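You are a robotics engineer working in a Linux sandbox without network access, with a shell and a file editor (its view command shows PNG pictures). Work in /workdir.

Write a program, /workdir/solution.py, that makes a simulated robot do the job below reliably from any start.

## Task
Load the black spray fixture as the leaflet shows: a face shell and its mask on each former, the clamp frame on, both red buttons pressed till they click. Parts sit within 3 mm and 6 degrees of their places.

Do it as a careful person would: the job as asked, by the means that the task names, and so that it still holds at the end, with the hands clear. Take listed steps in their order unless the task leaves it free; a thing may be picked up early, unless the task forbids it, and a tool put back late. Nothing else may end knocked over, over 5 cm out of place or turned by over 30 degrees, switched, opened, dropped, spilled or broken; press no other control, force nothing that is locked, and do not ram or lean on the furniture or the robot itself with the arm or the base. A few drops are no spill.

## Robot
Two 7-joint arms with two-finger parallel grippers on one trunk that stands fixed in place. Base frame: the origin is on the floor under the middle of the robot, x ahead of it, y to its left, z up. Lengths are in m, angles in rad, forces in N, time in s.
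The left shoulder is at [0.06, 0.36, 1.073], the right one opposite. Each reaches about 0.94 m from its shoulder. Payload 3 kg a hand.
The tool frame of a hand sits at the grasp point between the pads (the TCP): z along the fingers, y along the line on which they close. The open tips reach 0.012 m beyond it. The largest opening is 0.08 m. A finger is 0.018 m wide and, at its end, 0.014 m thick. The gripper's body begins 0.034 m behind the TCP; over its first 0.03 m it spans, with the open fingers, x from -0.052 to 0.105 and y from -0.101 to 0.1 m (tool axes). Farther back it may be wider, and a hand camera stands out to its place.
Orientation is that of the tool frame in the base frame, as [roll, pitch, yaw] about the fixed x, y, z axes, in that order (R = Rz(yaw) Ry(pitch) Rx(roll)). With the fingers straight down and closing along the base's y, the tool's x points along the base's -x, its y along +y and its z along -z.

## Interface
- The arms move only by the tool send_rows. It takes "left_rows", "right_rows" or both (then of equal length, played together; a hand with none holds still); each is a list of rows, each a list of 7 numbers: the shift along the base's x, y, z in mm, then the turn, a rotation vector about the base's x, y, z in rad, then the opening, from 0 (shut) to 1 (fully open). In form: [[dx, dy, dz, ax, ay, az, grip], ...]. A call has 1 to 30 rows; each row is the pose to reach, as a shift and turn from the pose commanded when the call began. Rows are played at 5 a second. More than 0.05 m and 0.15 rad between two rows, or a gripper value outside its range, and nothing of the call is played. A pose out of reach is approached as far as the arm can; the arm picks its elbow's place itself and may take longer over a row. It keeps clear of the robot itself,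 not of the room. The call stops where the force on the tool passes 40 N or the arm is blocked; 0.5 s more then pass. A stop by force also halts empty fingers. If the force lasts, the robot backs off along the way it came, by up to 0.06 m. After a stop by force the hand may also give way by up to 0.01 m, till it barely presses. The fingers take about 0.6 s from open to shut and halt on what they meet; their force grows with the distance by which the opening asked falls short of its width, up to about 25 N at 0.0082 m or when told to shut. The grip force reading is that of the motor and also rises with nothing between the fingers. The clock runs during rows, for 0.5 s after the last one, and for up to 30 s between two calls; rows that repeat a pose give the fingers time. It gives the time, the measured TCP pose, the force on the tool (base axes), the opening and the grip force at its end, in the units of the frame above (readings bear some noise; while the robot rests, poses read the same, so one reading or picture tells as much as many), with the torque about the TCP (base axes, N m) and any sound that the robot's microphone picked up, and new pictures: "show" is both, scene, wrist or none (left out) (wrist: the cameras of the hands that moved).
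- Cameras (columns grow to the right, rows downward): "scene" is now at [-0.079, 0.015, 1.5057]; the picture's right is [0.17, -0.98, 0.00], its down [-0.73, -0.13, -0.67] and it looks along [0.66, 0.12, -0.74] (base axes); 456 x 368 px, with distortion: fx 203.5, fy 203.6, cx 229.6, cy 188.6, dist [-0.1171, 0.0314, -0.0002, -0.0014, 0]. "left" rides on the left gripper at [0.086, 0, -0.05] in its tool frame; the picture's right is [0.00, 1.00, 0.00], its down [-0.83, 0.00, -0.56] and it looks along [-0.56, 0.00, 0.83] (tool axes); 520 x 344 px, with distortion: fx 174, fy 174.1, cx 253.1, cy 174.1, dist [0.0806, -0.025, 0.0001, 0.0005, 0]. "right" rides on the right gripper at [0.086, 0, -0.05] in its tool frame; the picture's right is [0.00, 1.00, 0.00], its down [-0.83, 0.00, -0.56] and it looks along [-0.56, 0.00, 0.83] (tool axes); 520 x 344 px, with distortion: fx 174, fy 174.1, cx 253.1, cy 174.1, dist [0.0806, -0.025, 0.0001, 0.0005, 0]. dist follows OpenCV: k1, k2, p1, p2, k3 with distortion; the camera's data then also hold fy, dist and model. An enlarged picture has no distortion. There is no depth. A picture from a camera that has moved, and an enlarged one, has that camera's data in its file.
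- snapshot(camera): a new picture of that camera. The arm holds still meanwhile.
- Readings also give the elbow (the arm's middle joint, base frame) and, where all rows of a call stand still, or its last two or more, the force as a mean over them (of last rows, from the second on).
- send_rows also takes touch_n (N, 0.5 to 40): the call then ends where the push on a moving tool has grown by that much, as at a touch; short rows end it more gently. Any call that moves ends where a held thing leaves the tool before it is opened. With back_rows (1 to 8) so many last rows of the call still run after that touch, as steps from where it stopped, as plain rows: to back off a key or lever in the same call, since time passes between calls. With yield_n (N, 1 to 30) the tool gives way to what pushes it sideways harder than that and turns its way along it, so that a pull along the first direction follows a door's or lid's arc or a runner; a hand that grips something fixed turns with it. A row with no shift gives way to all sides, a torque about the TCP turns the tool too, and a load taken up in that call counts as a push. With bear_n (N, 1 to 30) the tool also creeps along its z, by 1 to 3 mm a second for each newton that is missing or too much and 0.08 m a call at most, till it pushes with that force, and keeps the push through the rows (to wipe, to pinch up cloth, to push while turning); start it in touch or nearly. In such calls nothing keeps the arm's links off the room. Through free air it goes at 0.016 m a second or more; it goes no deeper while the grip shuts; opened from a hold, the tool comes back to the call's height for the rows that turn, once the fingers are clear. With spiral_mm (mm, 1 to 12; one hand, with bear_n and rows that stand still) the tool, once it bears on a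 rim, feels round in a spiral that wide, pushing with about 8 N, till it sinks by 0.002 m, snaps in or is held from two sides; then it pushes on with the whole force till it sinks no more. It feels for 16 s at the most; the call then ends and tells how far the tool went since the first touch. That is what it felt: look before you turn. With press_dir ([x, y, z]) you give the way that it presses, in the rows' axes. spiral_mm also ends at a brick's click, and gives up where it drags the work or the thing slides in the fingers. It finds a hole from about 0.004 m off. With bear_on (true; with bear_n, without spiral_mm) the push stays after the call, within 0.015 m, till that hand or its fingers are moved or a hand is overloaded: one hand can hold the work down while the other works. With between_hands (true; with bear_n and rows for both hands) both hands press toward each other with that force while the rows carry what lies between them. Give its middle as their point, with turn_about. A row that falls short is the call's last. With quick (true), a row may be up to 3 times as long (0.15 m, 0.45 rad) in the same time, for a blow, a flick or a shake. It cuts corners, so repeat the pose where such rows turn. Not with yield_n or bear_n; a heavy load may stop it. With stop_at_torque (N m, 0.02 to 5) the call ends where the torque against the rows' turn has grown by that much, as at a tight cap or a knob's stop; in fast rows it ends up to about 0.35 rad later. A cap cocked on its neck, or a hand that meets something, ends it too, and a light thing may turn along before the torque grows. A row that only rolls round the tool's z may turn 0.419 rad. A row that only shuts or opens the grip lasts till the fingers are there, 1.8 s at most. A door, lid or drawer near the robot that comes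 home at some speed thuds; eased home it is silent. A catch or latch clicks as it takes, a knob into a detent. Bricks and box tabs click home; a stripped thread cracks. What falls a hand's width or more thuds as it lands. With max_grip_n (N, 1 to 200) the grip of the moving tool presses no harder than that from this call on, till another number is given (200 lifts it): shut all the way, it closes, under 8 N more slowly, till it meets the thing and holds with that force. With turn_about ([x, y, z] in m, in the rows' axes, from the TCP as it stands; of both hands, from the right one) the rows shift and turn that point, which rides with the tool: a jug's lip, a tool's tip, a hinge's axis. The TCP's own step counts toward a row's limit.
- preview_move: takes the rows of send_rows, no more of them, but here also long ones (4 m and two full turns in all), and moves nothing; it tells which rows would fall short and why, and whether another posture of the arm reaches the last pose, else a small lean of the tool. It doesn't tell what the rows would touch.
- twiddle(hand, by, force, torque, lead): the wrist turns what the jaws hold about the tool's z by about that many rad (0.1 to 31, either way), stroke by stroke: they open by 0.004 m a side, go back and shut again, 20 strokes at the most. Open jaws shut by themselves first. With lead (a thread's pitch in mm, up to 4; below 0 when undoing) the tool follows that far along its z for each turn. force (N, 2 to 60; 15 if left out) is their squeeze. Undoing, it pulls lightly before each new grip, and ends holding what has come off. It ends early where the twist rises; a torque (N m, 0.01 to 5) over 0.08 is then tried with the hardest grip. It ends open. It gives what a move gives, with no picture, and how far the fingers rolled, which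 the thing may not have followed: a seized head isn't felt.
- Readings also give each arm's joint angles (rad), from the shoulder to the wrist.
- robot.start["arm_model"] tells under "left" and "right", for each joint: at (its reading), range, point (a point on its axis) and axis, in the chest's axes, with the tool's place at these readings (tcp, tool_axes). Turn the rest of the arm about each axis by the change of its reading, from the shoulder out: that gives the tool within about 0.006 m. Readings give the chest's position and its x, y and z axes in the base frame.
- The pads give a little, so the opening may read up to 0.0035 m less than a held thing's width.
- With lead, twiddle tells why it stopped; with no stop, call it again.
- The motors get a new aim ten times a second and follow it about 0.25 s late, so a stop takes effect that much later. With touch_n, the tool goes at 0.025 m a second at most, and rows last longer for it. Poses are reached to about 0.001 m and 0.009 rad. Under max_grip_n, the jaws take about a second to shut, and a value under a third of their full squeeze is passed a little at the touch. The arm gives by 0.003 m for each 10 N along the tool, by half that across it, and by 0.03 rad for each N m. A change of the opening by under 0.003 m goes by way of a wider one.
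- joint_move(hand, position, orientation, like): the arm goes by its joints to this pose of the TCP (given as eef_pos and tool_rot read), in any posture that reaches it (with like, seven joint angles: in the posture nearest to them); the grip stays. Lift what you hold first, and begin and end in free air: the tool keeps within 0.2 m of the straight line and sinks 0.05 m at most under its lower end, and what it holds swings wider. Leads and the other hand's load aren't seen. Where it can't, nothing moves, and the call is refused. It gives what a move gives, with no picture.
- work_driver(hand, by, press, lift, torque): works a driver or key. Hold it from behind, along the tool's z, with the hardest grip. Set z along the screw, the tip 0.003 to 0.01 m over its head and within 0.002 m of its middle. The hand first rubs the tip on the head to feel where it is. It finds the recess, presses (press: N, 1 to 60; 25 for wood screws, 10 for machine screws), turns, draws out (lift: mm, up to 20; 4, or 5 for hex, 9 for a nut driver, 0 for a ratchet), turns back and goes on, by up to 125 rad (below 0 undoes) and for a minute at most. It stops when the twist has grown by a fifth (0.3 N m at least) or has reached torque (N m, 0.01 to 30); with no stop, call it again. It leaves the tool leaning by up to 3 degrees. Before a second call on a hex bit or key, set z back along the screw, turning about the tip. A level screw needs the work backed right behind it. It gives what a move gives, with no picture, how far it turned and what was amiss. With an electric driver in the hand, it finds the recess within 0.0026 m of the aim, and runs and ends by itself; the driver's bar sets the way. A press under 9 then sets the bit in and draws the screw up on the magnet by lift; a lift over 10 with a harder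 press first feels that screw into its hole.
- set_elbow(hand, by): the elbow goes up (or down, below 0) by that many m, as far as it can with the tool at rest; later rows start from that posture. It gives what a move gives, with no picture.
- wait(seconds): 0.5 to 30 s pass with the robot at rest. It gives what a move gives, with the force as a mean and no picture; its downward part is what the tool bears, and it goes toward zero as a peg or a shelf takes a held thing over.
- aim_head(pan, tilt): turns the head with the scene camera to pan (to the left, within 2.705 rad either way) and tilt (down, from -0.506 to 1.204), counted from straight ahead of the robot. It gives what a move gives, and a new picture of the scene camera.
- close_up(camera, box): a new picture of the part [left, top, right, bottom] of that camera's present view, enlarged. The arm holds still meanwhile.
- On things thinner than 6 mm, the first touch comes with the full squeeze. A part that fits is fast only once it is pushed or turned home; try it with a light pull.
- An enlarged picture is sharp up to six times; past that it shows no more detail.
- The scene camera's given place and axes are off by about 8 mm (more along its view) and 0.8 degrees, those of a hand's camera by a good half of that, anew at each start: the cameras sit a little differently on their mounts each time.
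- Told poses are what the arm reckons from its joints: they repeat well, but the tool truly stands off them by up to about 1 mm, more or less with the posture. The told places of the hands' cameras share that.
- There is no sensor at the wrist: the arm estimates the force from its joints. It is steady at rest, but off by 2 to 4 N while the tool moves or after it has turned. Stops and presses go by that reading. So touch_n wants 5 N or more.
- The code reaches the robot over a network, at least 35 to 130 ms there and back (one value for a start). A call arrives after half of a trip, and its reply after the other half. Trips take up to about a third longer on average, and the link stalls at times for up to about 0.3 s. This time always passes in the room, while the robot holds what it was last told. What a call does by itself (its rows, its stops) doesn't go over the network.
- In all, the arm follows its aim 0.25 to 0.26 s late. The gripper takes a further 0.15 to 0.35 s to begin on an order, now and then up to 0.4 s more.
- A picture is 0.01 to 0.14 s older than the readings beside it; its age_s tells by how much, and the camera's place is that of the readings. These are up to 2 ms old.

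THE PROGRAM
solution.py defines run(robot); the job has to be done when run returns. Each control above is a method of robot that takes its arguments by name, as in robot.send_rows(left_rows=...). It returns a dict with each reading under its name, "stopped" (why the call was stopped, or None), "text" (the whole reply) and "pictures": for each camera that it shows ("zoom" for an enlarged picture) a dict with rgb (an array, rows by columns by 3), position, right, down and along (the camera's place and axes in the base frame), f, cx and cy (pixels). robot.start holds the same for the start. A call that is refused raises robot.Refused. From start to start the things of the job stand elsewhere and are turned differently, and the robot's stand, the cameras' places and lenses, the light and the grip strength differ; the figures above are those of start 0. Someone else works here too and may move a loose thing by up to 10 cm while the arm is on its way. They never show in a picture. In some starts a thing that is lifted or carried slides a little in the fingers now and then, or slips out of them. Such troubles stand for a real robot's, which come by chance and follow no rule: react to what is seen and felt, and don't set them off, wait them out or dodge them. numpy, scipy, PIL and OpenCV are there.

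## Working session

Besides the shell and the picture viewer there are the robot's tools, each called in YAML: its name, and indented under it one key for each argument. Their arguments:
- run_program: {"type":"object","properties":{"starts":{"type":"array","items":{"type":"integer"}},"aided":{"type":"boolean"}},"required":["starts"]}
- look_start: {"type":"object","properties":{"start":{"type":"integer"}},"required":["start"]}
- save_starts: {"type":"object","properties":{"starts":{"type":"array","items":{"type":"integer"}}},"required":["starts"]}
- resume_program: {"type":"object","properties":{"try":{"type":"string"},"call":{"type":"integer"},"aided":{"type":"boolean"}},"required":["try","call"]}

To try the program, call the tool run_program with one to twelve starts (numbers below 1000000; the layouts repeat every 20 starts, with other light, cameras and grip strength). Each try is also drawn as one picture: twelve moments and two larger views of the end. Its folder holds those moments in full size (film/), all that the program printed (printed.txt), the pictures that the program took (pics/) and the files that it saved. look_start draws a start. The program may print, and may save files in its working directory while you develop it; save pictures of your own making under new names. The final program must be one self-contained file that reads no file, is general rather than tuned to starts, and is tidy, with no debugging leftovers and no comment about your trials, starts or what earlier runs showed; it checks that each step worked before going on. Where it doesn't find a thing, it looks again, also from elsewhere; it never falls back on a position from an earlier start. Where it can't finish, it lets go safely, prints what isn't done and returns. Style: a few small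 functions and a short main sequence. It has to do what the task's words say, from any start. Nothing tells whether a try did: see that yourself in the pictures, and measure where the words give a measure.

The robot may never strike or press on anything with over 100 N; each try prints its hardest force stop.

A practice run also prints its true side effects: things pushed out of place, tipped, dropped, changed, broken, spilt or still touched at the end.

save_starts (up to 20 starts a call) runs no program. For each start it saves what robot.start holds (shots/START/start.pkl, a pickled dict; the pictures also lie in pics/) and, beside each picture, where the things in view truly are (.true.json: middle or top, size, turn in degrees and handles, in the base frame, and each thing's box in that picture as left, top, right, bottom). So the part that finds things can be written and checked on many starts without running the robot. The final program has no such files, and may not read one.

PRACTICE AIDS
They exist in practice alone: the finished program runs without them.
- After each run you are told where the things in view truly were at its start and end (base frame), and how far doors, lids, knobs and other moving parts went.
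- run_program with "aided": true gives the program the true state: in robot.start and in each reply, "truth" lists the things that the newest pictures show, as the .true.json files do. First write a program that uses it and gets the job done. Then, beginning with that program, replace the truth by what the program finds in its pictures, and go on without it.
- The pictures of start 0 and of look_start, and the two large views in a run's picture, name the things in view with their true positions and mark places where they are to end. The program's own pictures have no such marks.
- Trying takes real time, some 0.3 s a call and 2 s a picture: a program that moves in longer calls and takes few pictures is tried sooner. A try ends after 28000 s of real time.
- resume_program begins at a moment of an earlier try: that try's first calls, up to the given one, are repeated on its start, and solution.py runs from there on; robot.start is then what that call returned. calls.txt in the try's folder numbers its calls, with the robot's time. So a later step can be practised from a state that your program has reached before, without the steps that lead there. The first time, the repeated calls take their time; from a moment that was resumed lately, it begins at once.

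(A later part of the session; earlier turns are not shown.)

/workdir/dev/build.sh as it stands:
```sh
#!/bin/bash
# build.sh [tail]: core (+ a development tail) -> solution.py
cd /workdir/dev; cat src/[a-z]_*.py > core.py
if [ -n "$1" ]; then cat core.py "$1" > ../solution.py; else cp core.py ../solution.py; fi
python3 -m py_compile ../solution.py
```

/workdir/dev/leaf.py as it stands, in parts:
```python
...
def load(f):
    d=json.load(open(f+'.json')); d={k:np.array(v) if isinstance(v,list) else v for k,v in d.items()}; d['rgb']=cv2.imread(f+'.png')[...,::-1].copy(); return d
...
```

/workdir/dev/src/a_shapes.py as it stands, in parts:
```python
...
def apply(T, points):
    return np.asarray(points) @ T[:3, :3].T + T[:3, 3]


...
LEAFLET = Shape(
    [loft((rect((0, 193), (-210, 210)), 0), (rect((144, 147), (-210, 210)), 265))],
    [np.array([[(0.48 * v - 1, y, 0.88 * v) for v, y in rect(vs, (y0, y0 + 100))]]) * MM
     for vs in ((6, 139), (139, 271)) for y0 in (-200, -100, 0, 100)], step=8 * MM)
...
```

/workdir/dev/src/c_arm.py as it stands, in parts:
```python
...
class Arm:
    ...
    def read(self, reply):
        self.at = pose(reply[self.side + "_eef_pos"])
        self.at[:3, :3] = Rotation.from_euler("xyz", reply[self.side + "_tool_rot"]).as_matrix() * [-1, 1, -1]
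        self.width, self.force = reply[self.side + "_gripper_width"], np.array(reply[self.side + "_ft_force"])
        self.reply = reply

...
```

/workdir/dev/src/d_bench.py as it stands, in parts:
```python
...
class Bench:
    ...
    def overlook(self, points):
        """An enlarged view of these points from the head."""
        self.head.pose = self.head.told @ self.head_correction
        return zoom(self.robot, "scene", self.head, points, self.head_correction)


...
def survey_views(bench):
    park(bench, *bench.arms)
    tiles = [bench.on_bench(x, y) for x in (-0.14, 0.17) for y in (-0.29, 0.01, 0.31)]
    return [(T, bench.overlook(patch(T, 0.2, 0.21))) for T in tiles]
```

```bash
cd /workdir/dev; cat src/d_bench.py; cat t_survey.py; cat truths.txt | head -80
```

```text
# ---------------------------------------------------------------- the bench

FIRST_LOOK = pose((0.57, 0.05, 0.762))     # the middle of the arms' common reach, at bench height


@dataclass(eq=False)
class Part:
    kind: Kind
    pose: np.ndarray
    seated: bool = False


class Bench:
    """The robot and what it knows of the things before it."""

    def __init__(self, robot):
        self.robot = robot
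        self.arms = [Arm(robot, "left"), Arm(robot, "right")]
        self.head, self.head_correction = None, np.eye(4)
        self.fixture, self.furniture, self.parts = None, [], []

    def on_bench(self, x, y, height=0.0, yaw=0.0):
        """A pose beside the fixture, at a height over the bench."""
        return self.fixture @ pose((x, y, height - 12 * MM), yaw)

    def things(self, but=None):
        return [(FIXTURE, self.fixture)] + [(p.kind.shape, p.pose) for p in self.parts if p is not but]

    def seated(self, but=None):
        return [(p.kind.shape, p.pose) for p in self.parts if p.seated and p is not but]

    def overlook(self, points):
        """An enlarged view of these points from the head."""
        self.head.pose = self.head.told @ self.head_correction
        return zoom(self.robot, "scene", self.head, points, self.head_correction)


def clearance(hand, opening, things):
    points = apply(hand, np.vstack([hand_shape(round(opening / MM)).points, CAMERA_BOX.points]))
    return min((shape.gap(apply(inv(T), points)) for shape, T in things), default=1.0)


def rest_pose(arm):
    return pose(arm.shoulder + (0.27, np.sign(arm.shoulder[1]) * 0.12, 0.05))


def travel(bench, arm, goal, height=0.0, step=0.04):
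    """Go to a pose, crossing at no less than this height and clear of the booth and the leaflet."""
    height = max(height, arm.aim[2, 3], goal[2, 3])
    start, end = (raised(T, height - T[2, 3]) for T in (arm.aim, goal))
    hub = np.array([*(arm.shoulder[:2] * (1, 0.5) + (0.42, 0)), height])
    turned = [[], [pose(end[:3, 3], yaw_of(start))], [pose(start[:3, 3], yaw_of(end))],
              [pose(hub, yaw_of(start)), pose(hub, yaw_of(end))]]

    def room(via):
        poses = arm.path(start, [*via, end], 0.04)
        if not all(map(arm.reaches, poses[:-1])):
            return -1.0
        return min(20 * MM, *(clearance(T, FULL_OPENING, bench.furniture) for T in poses))

    arm.go(start, *max(turned, key=room), end, goal, step=step)


def park(bench, *arms):
    for arm in arms:
        if norm((arm.at - rest_pose(arm))[:3, 3]) > 0.02:
            above = raised(arm.aim, max(0, bench.fixture[2, 3] + 0.12 - arm.aim[2, 3])) if bench.head else arm.aim
            travel(bench, arm, pose((0.42, np.sign(arm.shoulder[1]) * 0.27, above[2, 3])))
            arm.go(raised(arm.aim, 0.7 * (rest_pose(arm) - arm.aim)[2, 3]), rest_pose(arm), step=0.045)
            arm.read(arm.robot.set_elbow(hand=arm.side, by=0.2))


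def find_fixture(bench):
    """Turn the head to the bench and find the fixture roughly."""
    for pan, tilt in ((0.1, 0.83), (0.3, 0.7), (-0.1, 0.95)):
        bench.head = View(bench.robot.aim_head(pan=pan, tilt=tilt)["pictures"]["scene"])
        view = bench.overlook(patch(FIRST_LOOK, 0.25, 0.4))
        guesses = search(view, FIXTURE, FIRST_LOOK, (0.2, 0.25), 4 * MM, np.radians(np.arange(-16, 17, 2)), 3)
        fits = [locate(FIXTURE, [view], T, (0.01, 0.02, 0.02, 0.03), (5, 4, 3, 2, 1.5, 1)) for _, T in guesses]
        T, found = max(fits, key=lambda f: f[1])
        if found > 0.55:
            ray = T[:3, 3] - view.pose[:3, 3]
            bench.fixture = pose(T[:3, 3] + ray * (FIRST_LOOK - T)[2, 3] / ray[2], yaw_of(T))
            return
    raise Trouble("the fixture was not found")


def find_furniture(bench):
    """Find the fume booth and the leaflet, which the hands have to keep clear of."""
    bench.furniture = []
    for shape, around, span, turn in ((BOOTH, bench.on_bench(-0.05, 0.5), (0.15, 0.15), 4),
                                      (LEAFLET, bench.on_bench(0.26, -0.08), (0.14, 0.22), 24)):
        near = shape.corners[shape.corners[:, 1] < 0.25]
        view = bench.overlook(np.vstack([apply(pose(c - around[:3, 3]) @ around, near) for c in patch(around, *span, 0)]))
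        guesses = search(view, shape, around, span, 5 * MM, np.radians(np.arange(-turn, turn + 1, 2)), 3)
        T, found = max((locate(shape, [view], T, (0.01, 0.001, 0.002, 0.03), (6, 4, 3, 2)) for _, T in guesses),
                       key=lambda f: f[1])
        if found < 0.3:
            raise Trouble("the booth or the leaflet was not found")
        bench.furniture.append((shape, T))


def calibrate(bench):
    """View the fixture from several sides to find its pose and how each camera sits on its mount."""
    views, cameras = [], []
    for number, arm in enumerate(bench.arms):
        side = np.sign(arm.shoulder[1])
        for yaw, tilt in ((0, (0, 0)), (1.2 * side, (0, 0)), (0, (0, 0.4)), (0, (0.35 * side, 0)), (-1.2 * side, (0, 0))):
            middle = bench.fixture @ pose((0, 0.05 * side, 0))
            travel(bench, arm, middle @ pose((-0.02, 0, 0), yaw, tilt) @ pose((0, 0, 0.135)))
            views.append(arm.look(patch(middle, 0.07, 0.13)))
            cameras.append(number)
            if len(views) == 1:
                yaws = np.radians(np.arange(-4, 5))
                bench.fixture = search(views[0], FIXTURE, bench.fixture, (0.04, 0.04), 2 * MM, yaws)[0][1]
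        park(bench, arm)
    guess, mount = bench.fixture, [5 * MM] * 3 + [0.01] * 3

    def placed(x):
        return [inv(v.told @ nudge(x[6 + 6 * k:])) @ guess @ nudge(x) for v, k in zip(views, cameras)]

    x, found = fit(FIXTURE, views, placed, [0.01] * 3 + [1e-4, 1e-4, 0.02] + 2 * mount,
                   (7, 6, 5, 4, 3, 2, 1.5, 1, 0.7, 0.5, 0.4))
    if found < 0.55:
        raise Trouble("the hand cameras do not show the fixture")
    bench.fixture = guess @ nudge(x)
    for number, arm in enumerate(bench.arms):
        arm.correction = nudge(x[6 + 6 * number:])
    view = bench.overlook(patch(bench.fixture, 0.1, 0.21))
    rough = search(view, FIXTURE, bench.fixture, (0.05, 0.05), 3 * MM, np.radians(np.arange(-3, 4)))[0][1]
    seen, _ = locate(FIXTURE, [view], rough, (0.01, 0.02, 0.02, 0.02), (4, 3, 2, 1.5, 1, 0.7, 0.5))
    bench.head_correction = inv(view.told) @ bench.fixture @ inv(seen) @ view.pose


def turns(kind, step):
    return np.arange(0, 2 * np.pi / kind.symmetry - 1e-6, np.radians(step)) if kind is not BUTTON else [0.0]


def survey_views(bench):
    park(bench, *bench.arms)
    tiles = [bench.on_bench(x, y) for x in (-0.14, 0.17) for y in (-0.29, 0.01, 0.31)]
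    return [(T, bench.overlook(patch(T, 0.2, 0.21))) for T in tiles]


def run(robot):
    import time, pickle
    np.set_printoptions(precision=4,suppress=True,linewidth=150)
    t=time.time()
    b=Bench(robot); park(b,*b.arms); find_fixture(b); print(b.fixture[:3,3],yaw_of(b.fixture),time.time()-t)
    calibrate(b); print(b.fixture[:3,3],yaw_of(b.fixture),time.time()-t)
    for c in [a.correction for a in b.arms]+[b.head_correction]: print(c[:3,3]*1000,Rotation.from_matrix(c[:3,:3]).as_rotvec()*1000)
    find_furniture(b); print([(T[:3,3],yaw_of(T)) for s,T in b.furniture])
    vs=survey_views(b)
    pickle.dump(dict(F=b.fixture,furn=[T for s,T in b.furniture],views=[(T,v.__dict__) for T,v in vs]),open('survey.pkl','wb'))
    print(time.time()-t)
START 0 [0.5997, 0.1782, 1.054] [0.5235, -0.3373, 1.0696] [0.0001, 0.0001, 1.0728] [0.175, 0.831]
    blue clamp frame [0.711, 0.114, 0.769] [0.33, 0.062, 0.014] -105.0 0 [0.762, 0.776] {}
    brass eye mask [0.687, 0.346, 0.765] [0.053, 0.097, 0.022] -100.0 0 [0.754, 0.776] {}
    brass eye mask [0.822, 0.443, 0.765] [0.053, 0.097, 0.022] -94.0 0 [0.754, 0.776] {}
    masking leaflet [0.944, 0.053, 0.883] [0.42, 0.193, 0.265] -86.0 0 [0.75, 1.015] {}
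    red clamp button [0.721, -0.098, 0.761] [0.024, 0.024, 0.022] -111.0 0 [0.75, 0.772] {}
    red clamp button [0.759, -0.191, 0.761] [0.024, 0.024, 0.022] 125.0 0 [0.75, 0.772] {}
    steel mouth mask [0.69, 0.497, 0.763] [0.053, 0.097, 0.022] 110.0 3 [0.749, 0.777] {}
    steel mouth mask [0.819, 0.359, 0.765] [0.053, 0.097, 0.022] -90.0 0 [0.754, 0.776] {}
    steel paint mask with 9 windows [0.4, 0.2, 0.76] [0.12, 0.09, 0.014] -104.0 0 [0.753, 0.767] {}
    tray of face masks [0.761, 0.403, 0.757] [0.19, 0.26, 0.014] -92.0 0 [0.75, 0.764] {}
    tray of face shells [0.53, -0.19, 0.757] [0.155, 0.19, 0.014] -94.0 0 [0.75, 0.764] {}
    white face shell [0.486, -0.221, 0.762] [0.044, 0.05, 0.017] -109.0 0 [0.754, 0.771] {}
    white face shell [0.49, -0.154, 0.762] [0.044, 0.05, 0.017] -82.0 0 [0.754, 0.771] {}
    white face shell [0.572, -0.159, 0.762] [0.044, 0.05, 0.017] -102.0 0 [0.754, 0.771] {}
    white face shell [0.592, -0.225, 0.762] [0.044, 0.05, 0.017] 1.0 0 [0.754, 0.771] {}
    wooden rest [0.711, 0.114, 0.756] [0.196, 0.08, 0.012] -105.0 0 [0.75, 0.762] {}
START 1 [0.6171, 0.144, 1.0848] [0.5513, -0.3324, 1.0783] [0.0, -0.0, 1.0729] [0.138, 0.82]
    blue clamp frame [0.723, 0.095, 0.769] [0.33, 0.062, 0.014] -97.0 0 [0.762, 0.776] {}
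    brass eye mask [0.61, 0.399, 0.765] [0.053, 0.097, 0.022] -90.0 0 [0.754, 0.776] {}
    brass eye mask [0.732, 0.478, 0.765] [0.053, 0.097, 0.022] -95.0 0 [0.754, 0.776] {}
    masking leaflet [0.91, -0.013, 0.883] [0.42, 0.193, 0.265] -89.0 0 [0.75, 1.015] {}
    red clamp button [0.696, -0.117, 0.761] [0.024, 0.024, 0.022] 49.0 0 [0.75, 0.772] {}
    red clamp button [0.759, -0.238, 0.761] [0.024, 0.024, 0.022] 69.0 0 [0.75, 0.772] {}
    steel mouth mask [0.614, 0.483, 0.765] [0.053, 0.097, 0.022] -96.0 0 [0.754, 0.776] {}
    steel mouth mask [0.728, 0.394, 0.765] [0.053, 0.097, 0.022] -91.0 0 [0.754, 0.776] {}
    steel paint mask with 9 windows [0.4, 0.2, 0.76] [0.12, 0.09, 0.014] -104.0 0 [0.753, 0.767] {}
    tray of face masks [0.671, 0.438, 0.757] [0.19, 0.26, 0.014] -93.0 0 [0.75, 0.764] {}
    tray of face shells [0.549, -0.18, 0.757] [0.155, 0.19, 0.014] -92.0 0 [0.75, 0.764] {}
    white face shell [0.505, -0.212, 0.762] [0.044, 0.05, 0.017] -107.0 0 [0.754, 0.771] {}
    white face shell [0.508, -0.144, 0.762] [0.044, 0.05, 0.017] -80.0 0 [0.754, 0.771] {}
    white face shell [0.587, -0.215, 0.762] [0.044, 0.05, 0.017] -72.0 0 [0.754, 0.771] {}
    white face shell [0.59, -0.147, 0.762] [0.044, 0.05, 0.017] -100.0 0 [0.754, 0.771] {}
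    wooden rest [0.723, 0.095, 0.756] [0.196, 0.08, 0.012] -97.0 0 [0.75, 0.762] {}
START 2 [0.5931, 0.1038, 1.0711] [0.4484, -0.3145, 1.0556] [-0.0001, 0.0002, 1.0731] [0.11, 0.852]
    blue clamp frame [0.679, 0.132, 0.769] [0.33, 0.062, 0.014] -82.0 0 [0.762, 0.776] {}
    brass eye mask [0.508, 0.35, 0.762] [0.053, 0.097, 0.022] -159.0 3 [0.749, 0.775] {}
    brass eye mask [0.688, 0.475, 0.765] [0.053, 0.097, 0.022] -87.0 0 [0.754, 0.776] {}
    masking leaflet [0.883, 0.066, 0.883] [0.42, 0.193, 0.265] -90.0 0 [0.75, 1.015] {}
    red clamp button [0.737, -0.068, 0.761] [0.024, 0.024, 0.022] -44.0 0 [0.75, 0.772] {}
    red clamp button [0.759, -0.195, 0.761] [0.024, 0.024, 0.022] 167.0 0 [0.75, 0.772] {}
    steel mouth mask [0.57, 0.465, 0.765] [0.053, 0.097, 0.022] -88.0 0 [0.754, 0.776] {}
    steel mouth mask [0.695, 0.391, 0.765] [0.053, 0.097, 0.022] -83.0 0 [0.754, 0.776] {}
    steel paint mask with 9 windows [0.35, 0.2, 0.76] [0.12, 0.09, 0.014] -104.0 0 [0.753, 0.767] {}
    tray of face shells [0.512, -0.188, 0.757] [0.155, 0.19, 0.014] -80.0 0 [0.75, 0.764] {}
    white face shell [0.45, -0.156, 0.762] [0.044, 0.05, 0.017] 39.0 0 [0.754, 0.771] {}
    white face shell [0.477, -0.228, 0.762] [0.044, 0.05, 0.017] -95.0 0 [0.754, 0.771] {}
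    white face shell [0.546, -0.147, 0.762] [0.044, 0.05, 0.017] -88.0 0 [0.754, 0.771] {}
    white face shell [0.558, -0.215, 0.762] [0.044, 0.05, 0.017] -60.0 0 [0.754, 0.771] {}
    wooden rest [0.679, 0.132, 0.756] [0.196, 0.08, 0.012] -82.0 0 [0.75, 0.762] {}
START 3 [0.6408, 0.1065, 1.0749] [0.5085, -0.3972, 1.1103] [-0.0002, 0.0001, 1.073] [0.122, 0.834]
    blue clamp frame [0.727, 0.08, 0.769] [0.33, 0.062, 0.014] -94.0 0 [0.762, 0.776] {}
    brass eye mask [0.64, 0.377, 0.765] [0.053, 0.097, 0.022] -74.0 0 [0.754, 0.776] {}
    brass eye mask [0.737, 0.484, 0.765] [0.053, 0.097, 0.022] -79.0 0 [0.754, 0.776] {}
    masking leaflet [0.911, -0.051, 0.883] [0.42, 0.193, 0.265] -85.0 0 [0.75, 1.015] {}
    red clamp button [0.703, -0.226, 0.761] [0.024, 0.024, 0.022] -143.0 0 [0.75, 0.772] {}
    red clamp button [0.754, -0.236, 0.761] [0.024, 0.024, 0.022] 46.0 0 [0.75, 0.772] {}
    steel mouth mask [0.622, 0.459, 0.765] [0.053, 0.097, 0.022] -80.0 0 [0.754, 0.776] {}
    steel mouth mask [0.755, 0.402, 0.765] [0.053, 0.097, 0.022] -75.0 0 [0.754, 0.776] {}
    steel paint mask with 9 windows [0.4, 0.2, 0.76] [0.12, 0.09, 0.014] -104.0 0 [0.753, 0.767] {}
    tray of face shells [0.567, -0.188, 0.757] [0.155, 0.19, 0.014] -93.0 0 [0.75, 0.764] {}
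    white face shell [0.501, -0.147, 0.762] [0.044, 0.05, 0.017] -15.0 0 [0.754, 0.771] {}
    white face shell [0.523, -0.219, 0.762] [0.044, 0.05, 0.017] -108.0 0 [0.754, 0.771] {}
    white face shell [0.605, -0.225, 0.762] [0.044, 0.05, 0.017] -73.0 0 [0.754, 0.771] {}
    white face shell [0.609, -0.156, 0.762] [0.044, 0.05, 0.017] -101.0 0 [0.754, 0.771] {}
    wooden rest [0.727, 0.08, 0.756] [0.196, 0.08, 0.012] -94.0 0 [0.75, 0.762] {}
START 4 [0.5204, 0.1635, 1.0568] [0.5159, -0.3149, 1.0839] [-0.0001, -0.0, 1.0729] [0.164, 0.836]
    blue clamp frame [0.697, 0.125, 0.769] [0.33, 0.062, 0.014] -91.0 0 [0.762, 0.776] {}
    brass eye mask [0.613, 0.398, 0.765] [0.053, 0.097, 0.022] -87.0 0 [0.754, 0.776] {}
    brass eye mask [0.732, 0.481, 0.765] [0.053, 0.097, 0.022] -92.0 0 [0.754, 0.776] {}
    red clamp button [0.692, -0.077, 0.761] [0.024, 0.024, 0.022] -128.0 0 [0.75, 0.772] {}
    red clamp button [0.696, -0.231, 0.761] [0.024, 0.024, 0.022] 137.0 0 [0.75, 0.772] {}
    steel mouth mask [0.597, 0.515, 0.765] [0.053, 0.097, 0.022] -86.0 0 [0.754, 0.776] {}
    steel mouth mask [0.747, 0.393, 0.765] [0.053, 0.097, 0.022] -88.0 0 [0.754, 0.776] {}
    steel paint mask with 15 windows [0.41, 0.45, 0.761] [0.16, 0.1, 0.016] -84.0 0 [0.753, 0.769] {}
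    steel paint mask with 9 windows [0.4, 0.2, 0.76] [0.12, 0.09, 0.014] -104.0 0 [0.753, 0.767] {}
    tray of face masks [0.673, 0.439, 0.757] [0.19, 0.26, 0.014] -90.0 0 [0.75, 0.764] {}
    tray of face shells [0.551, -0.195, 0.757] [0.155, 0.19, 0.014] -90.0 0 [0.75, 0.764] {}
    white face shell [0.509, -0.229, 0.762] [0.044, 0.05, 0.017] -105.0 0 [0.754, 0.771] {}
    white face shell [0.509, -0.161, 0.762] [0.044, 0.05, 0.017] -78.0 0 [0.754, 0.771] {}
```

View /workdir/start0/pics/000_scene.png

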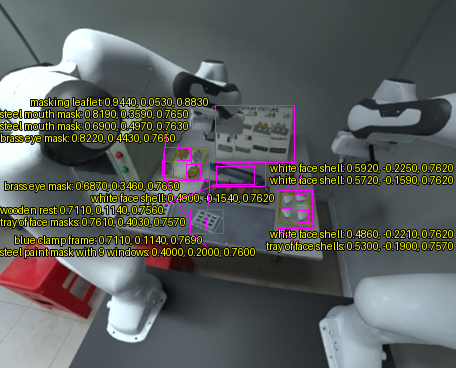

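```bash
cd /workdir; ls runs; ls runs/006_start0 runs/006_start0/pics | head -80; cat runs/006_start0/printed.txt; cat dev/mont.py; cat dev/vis0.py | sed -n 1,200p | grep -n "def draw" -A14; python3 -c "
import json;print(json.dumps(json.load(open('shots/0/pics/'+__import__('os').listdir('shots/0/pics')[0].split('.')[0]+'.true.json')))[:1500])"
```

```text
002_start17
003_start17
004_start17
005_start17
006_start0
006_start10
runs/006_start0:
calls.txt
film
film.png
pics
printed.txt
solution.py
survey.pkl

runs/006_start0/pics:
000_left.json
000_left.png
000_right.json
000_right.png
000_scene.json
000_scene.png
009_scene.json
009_scene.png
010_zoom.json
010_zoom.png
013_zoom.json
013_zoom.png
015_zoom.json
015_zoom.png
018_zoom.json
018_zoom.png
020_zoom.json
020_zoom.png
022_zoom.json
022_zoom.png
030_zoom.json
030_zoom.png
032_zoom.json
032_zoom.png
035_zoom.json
035_zoom.png
037_zoom.json
037_zoom.png
040_zoom.json
040_zoom.png
045_zoom.json
045_zoom.png
046_zoom.json
046_zoom.png
047_zoom.json
047_zoom.png
048_zoom.json
048_zoom.png
049_zoom.json
049_zoom.png
050_zoom.json
050_zoom.png
051_zoom.json
051_zoom.png
052_zoom.json
052_zoom.png
053_zoom.json
053_zoom.png
[0.5827 0.105  0.762 ] -0.003544124410987732 13.978073358535767
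[0.5905 0.0997 0.7611] -0.002189131818306358 61.78131175041199
[-0.068  -1.8586  5.2675] [ 6.619  -3.3268 11.0482]
[4.2335 1.9001 0.6697] [ 0.8362 -5.9362  6.2163]
[ 2.1909 -9.4653 -5.5391] [-4.5409  3.8614  6.2798]
[(array([0.5199, 0.5556, 0.7497]), np.float64(-0.027706337666978085)), (array([0.8519, 0.0481, 0.7498]), np.float64(0.061314503762122004))]
67.80032968521118
import cv2,numpy as np,sys
def mont(files,cols,w=640,h=480,out='/workdir/dev/a.png'):
    ims=[]
    for f in files:
        im=cv2.imread(f) if isinstance(f,str) else f
        s=min(w/im.shape[1],h/im.shape[0])
        im=cv2.resize(im,None,fx=s,fy=s,interpolation=cv2.INTER_CUBIC if s>1 else cv2.INTER_AREA)
        c=np.zeros((h,w,3),np.uint8); c[:im.shape[0],:im.shape[1]]=im[:h,:w]
        if isinstance(f,str): cv2.putText(c,f.split('/')[-1],(4,16),0,0.5,(0,255,255),1)
        ims.append(c)
    while len(ims)%cols: ims.append(np.zeros((h,w,3),np.uint8))
    cv2.imwrite(out,np.vstack([np.hstack(ims[i:i+cols]) for i in range(0,len(ims),cols)]))
if __name__=='__main__':
    mont(sys.argv[4:],int(sys.argv[1]),int(sys.argv[2]),int(sys.argv[3]))
111:def draw(v,items,scale=2):
112-    im=cv2.resize(v.rgb[...,::-1],None,fx=scale,fy=scale,interpolation=cv2.INTER_CUBIC)
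113-    for m,T in items:
114-        i=m.seen(inv(T)[:3,3])
115-        for u in v.pix(apply(T,m.P[i])):
116-            if abs(u).max()<3000: cv2.circle(im,tuple(np.round(((u+.5)*scale-.5)*16).astype(int)),20,(0,255,0),-1,cv2.LINE_AA,4)
117-    return im
{"time_s": 0.0, "things": [{"name": "white face shell", "centre": [0.49, -0.154, 0.762], "size": [0.044, 0.05, 0.017], "yaw": -82.0, "tilt": 0, "foot_top_z": [0.754, 0.771], "box": [281, 208, 291, 219]}, {"name": "brass eye mask", "centre": [0.687, 0.346, 0.765], "size": [0.053, 0.097, 0.022], "yaw": -100.0, "tilt": 0, "foot_top_z": [0.754, 0.776], "box": [186, 164, 200, 179]}, {"name": "white face shell", "centre": [0.486, -0.221, 0.762], "size": [0.044, 0.05, 0.017], "yaw": -109.0, "tilt": 0, "foot_top_z": [0.754, 0.771], "box": [297, 210, 308, 222]}, {"name": "brass eye mask", "centre": [0.822, 0.443, 0.765], "size": [0.053, 0.097, 0.022], "yaw": -94.0, "tilt": 0, "foot_top_z": [0.754, 0.776], "box": [177, 148, 190, 160]}, {"name": "white face shell", "centre": [0.572, -0.159, 0.762], "size": [0.044, 0.05, 0.017], "yaw": -102.0, "tilt": 0, "foot_top_z": [0.754, 0.771], "box": [283, 195, 293, 205]}, {"name": "steel mouth mask", "centre": [0.69, 0.497, 0.763], "size": [0.053, 0.097, 0.022], "yaw": 110.0, "tilt": 3, "foot_top_z": [0.749, 0.777], "box": [162, 161, 173, 175]}, {"name": "white face shell", "centre": [0.592, -0.225, 0.762], "size": [0.044, 0.05, 0.017], "yaw": 1.0, "tilt": 0, "foot_top_z": [0.754, 0.771], "box": [295, 194, 307, 203]}, {"name": "steel mouth mask", "centre": [0.819, 0.359, 0.765], "size": [0.053, 0.097, 0.022], "yaw": -90.0, "tilt": 0, "foot_top_z": [0.754, 0.776], "box": [191, 149, 203, 163]}, {"name": "blue clamp frame", "centre": [0.711, 0.114, 
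```

```bash
cd /workdir/dev; python3 mont.py 3 520 430 ../runs/006_start0/pics/0{50,49,48,53,52,51}_zoom.png
```

```text
(no output)
```

View /workdir/dev/a.png

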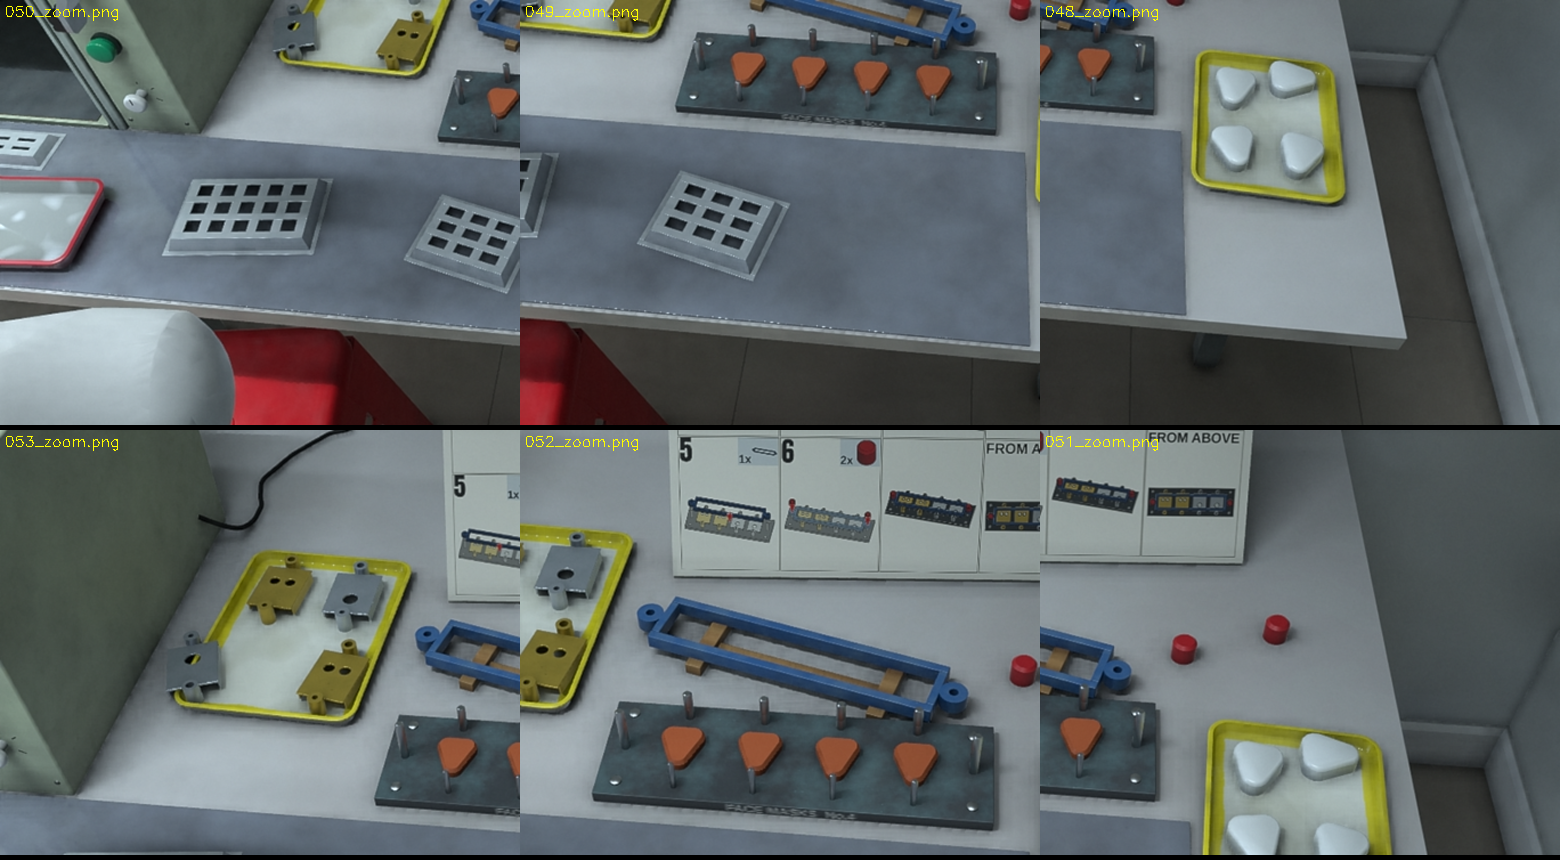

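```bash
cd /workdir/dev; python3 - <<'E'
s=open('src/d_bench.py').read()
s=s.replace("(0.15, 0.15), 4),","(0.15, 0.15), 0),")
s=s.replace("(0.01, 0.001, 0.002, 0.03), (6, 4, 3, 2)) for _, T in guesses),","(0.01, 0.001, 0.002, 0.002 + turn / 800), (6, 4, 3, 2)) for _, T in guesses),")
open('src/d_bench.py','w').write(s)
s=open('t_survey.py').read()
s=s.replace("    vs=survey_views(b)\n","    b.overlook(apply(b.furniture[1][1],LEAFLET.corners))\n    vs=survey_views(b)\n")
open('t_survey.py','w').write(s)
E
./build.sh t_survey.py
```

```text
(no output)
```

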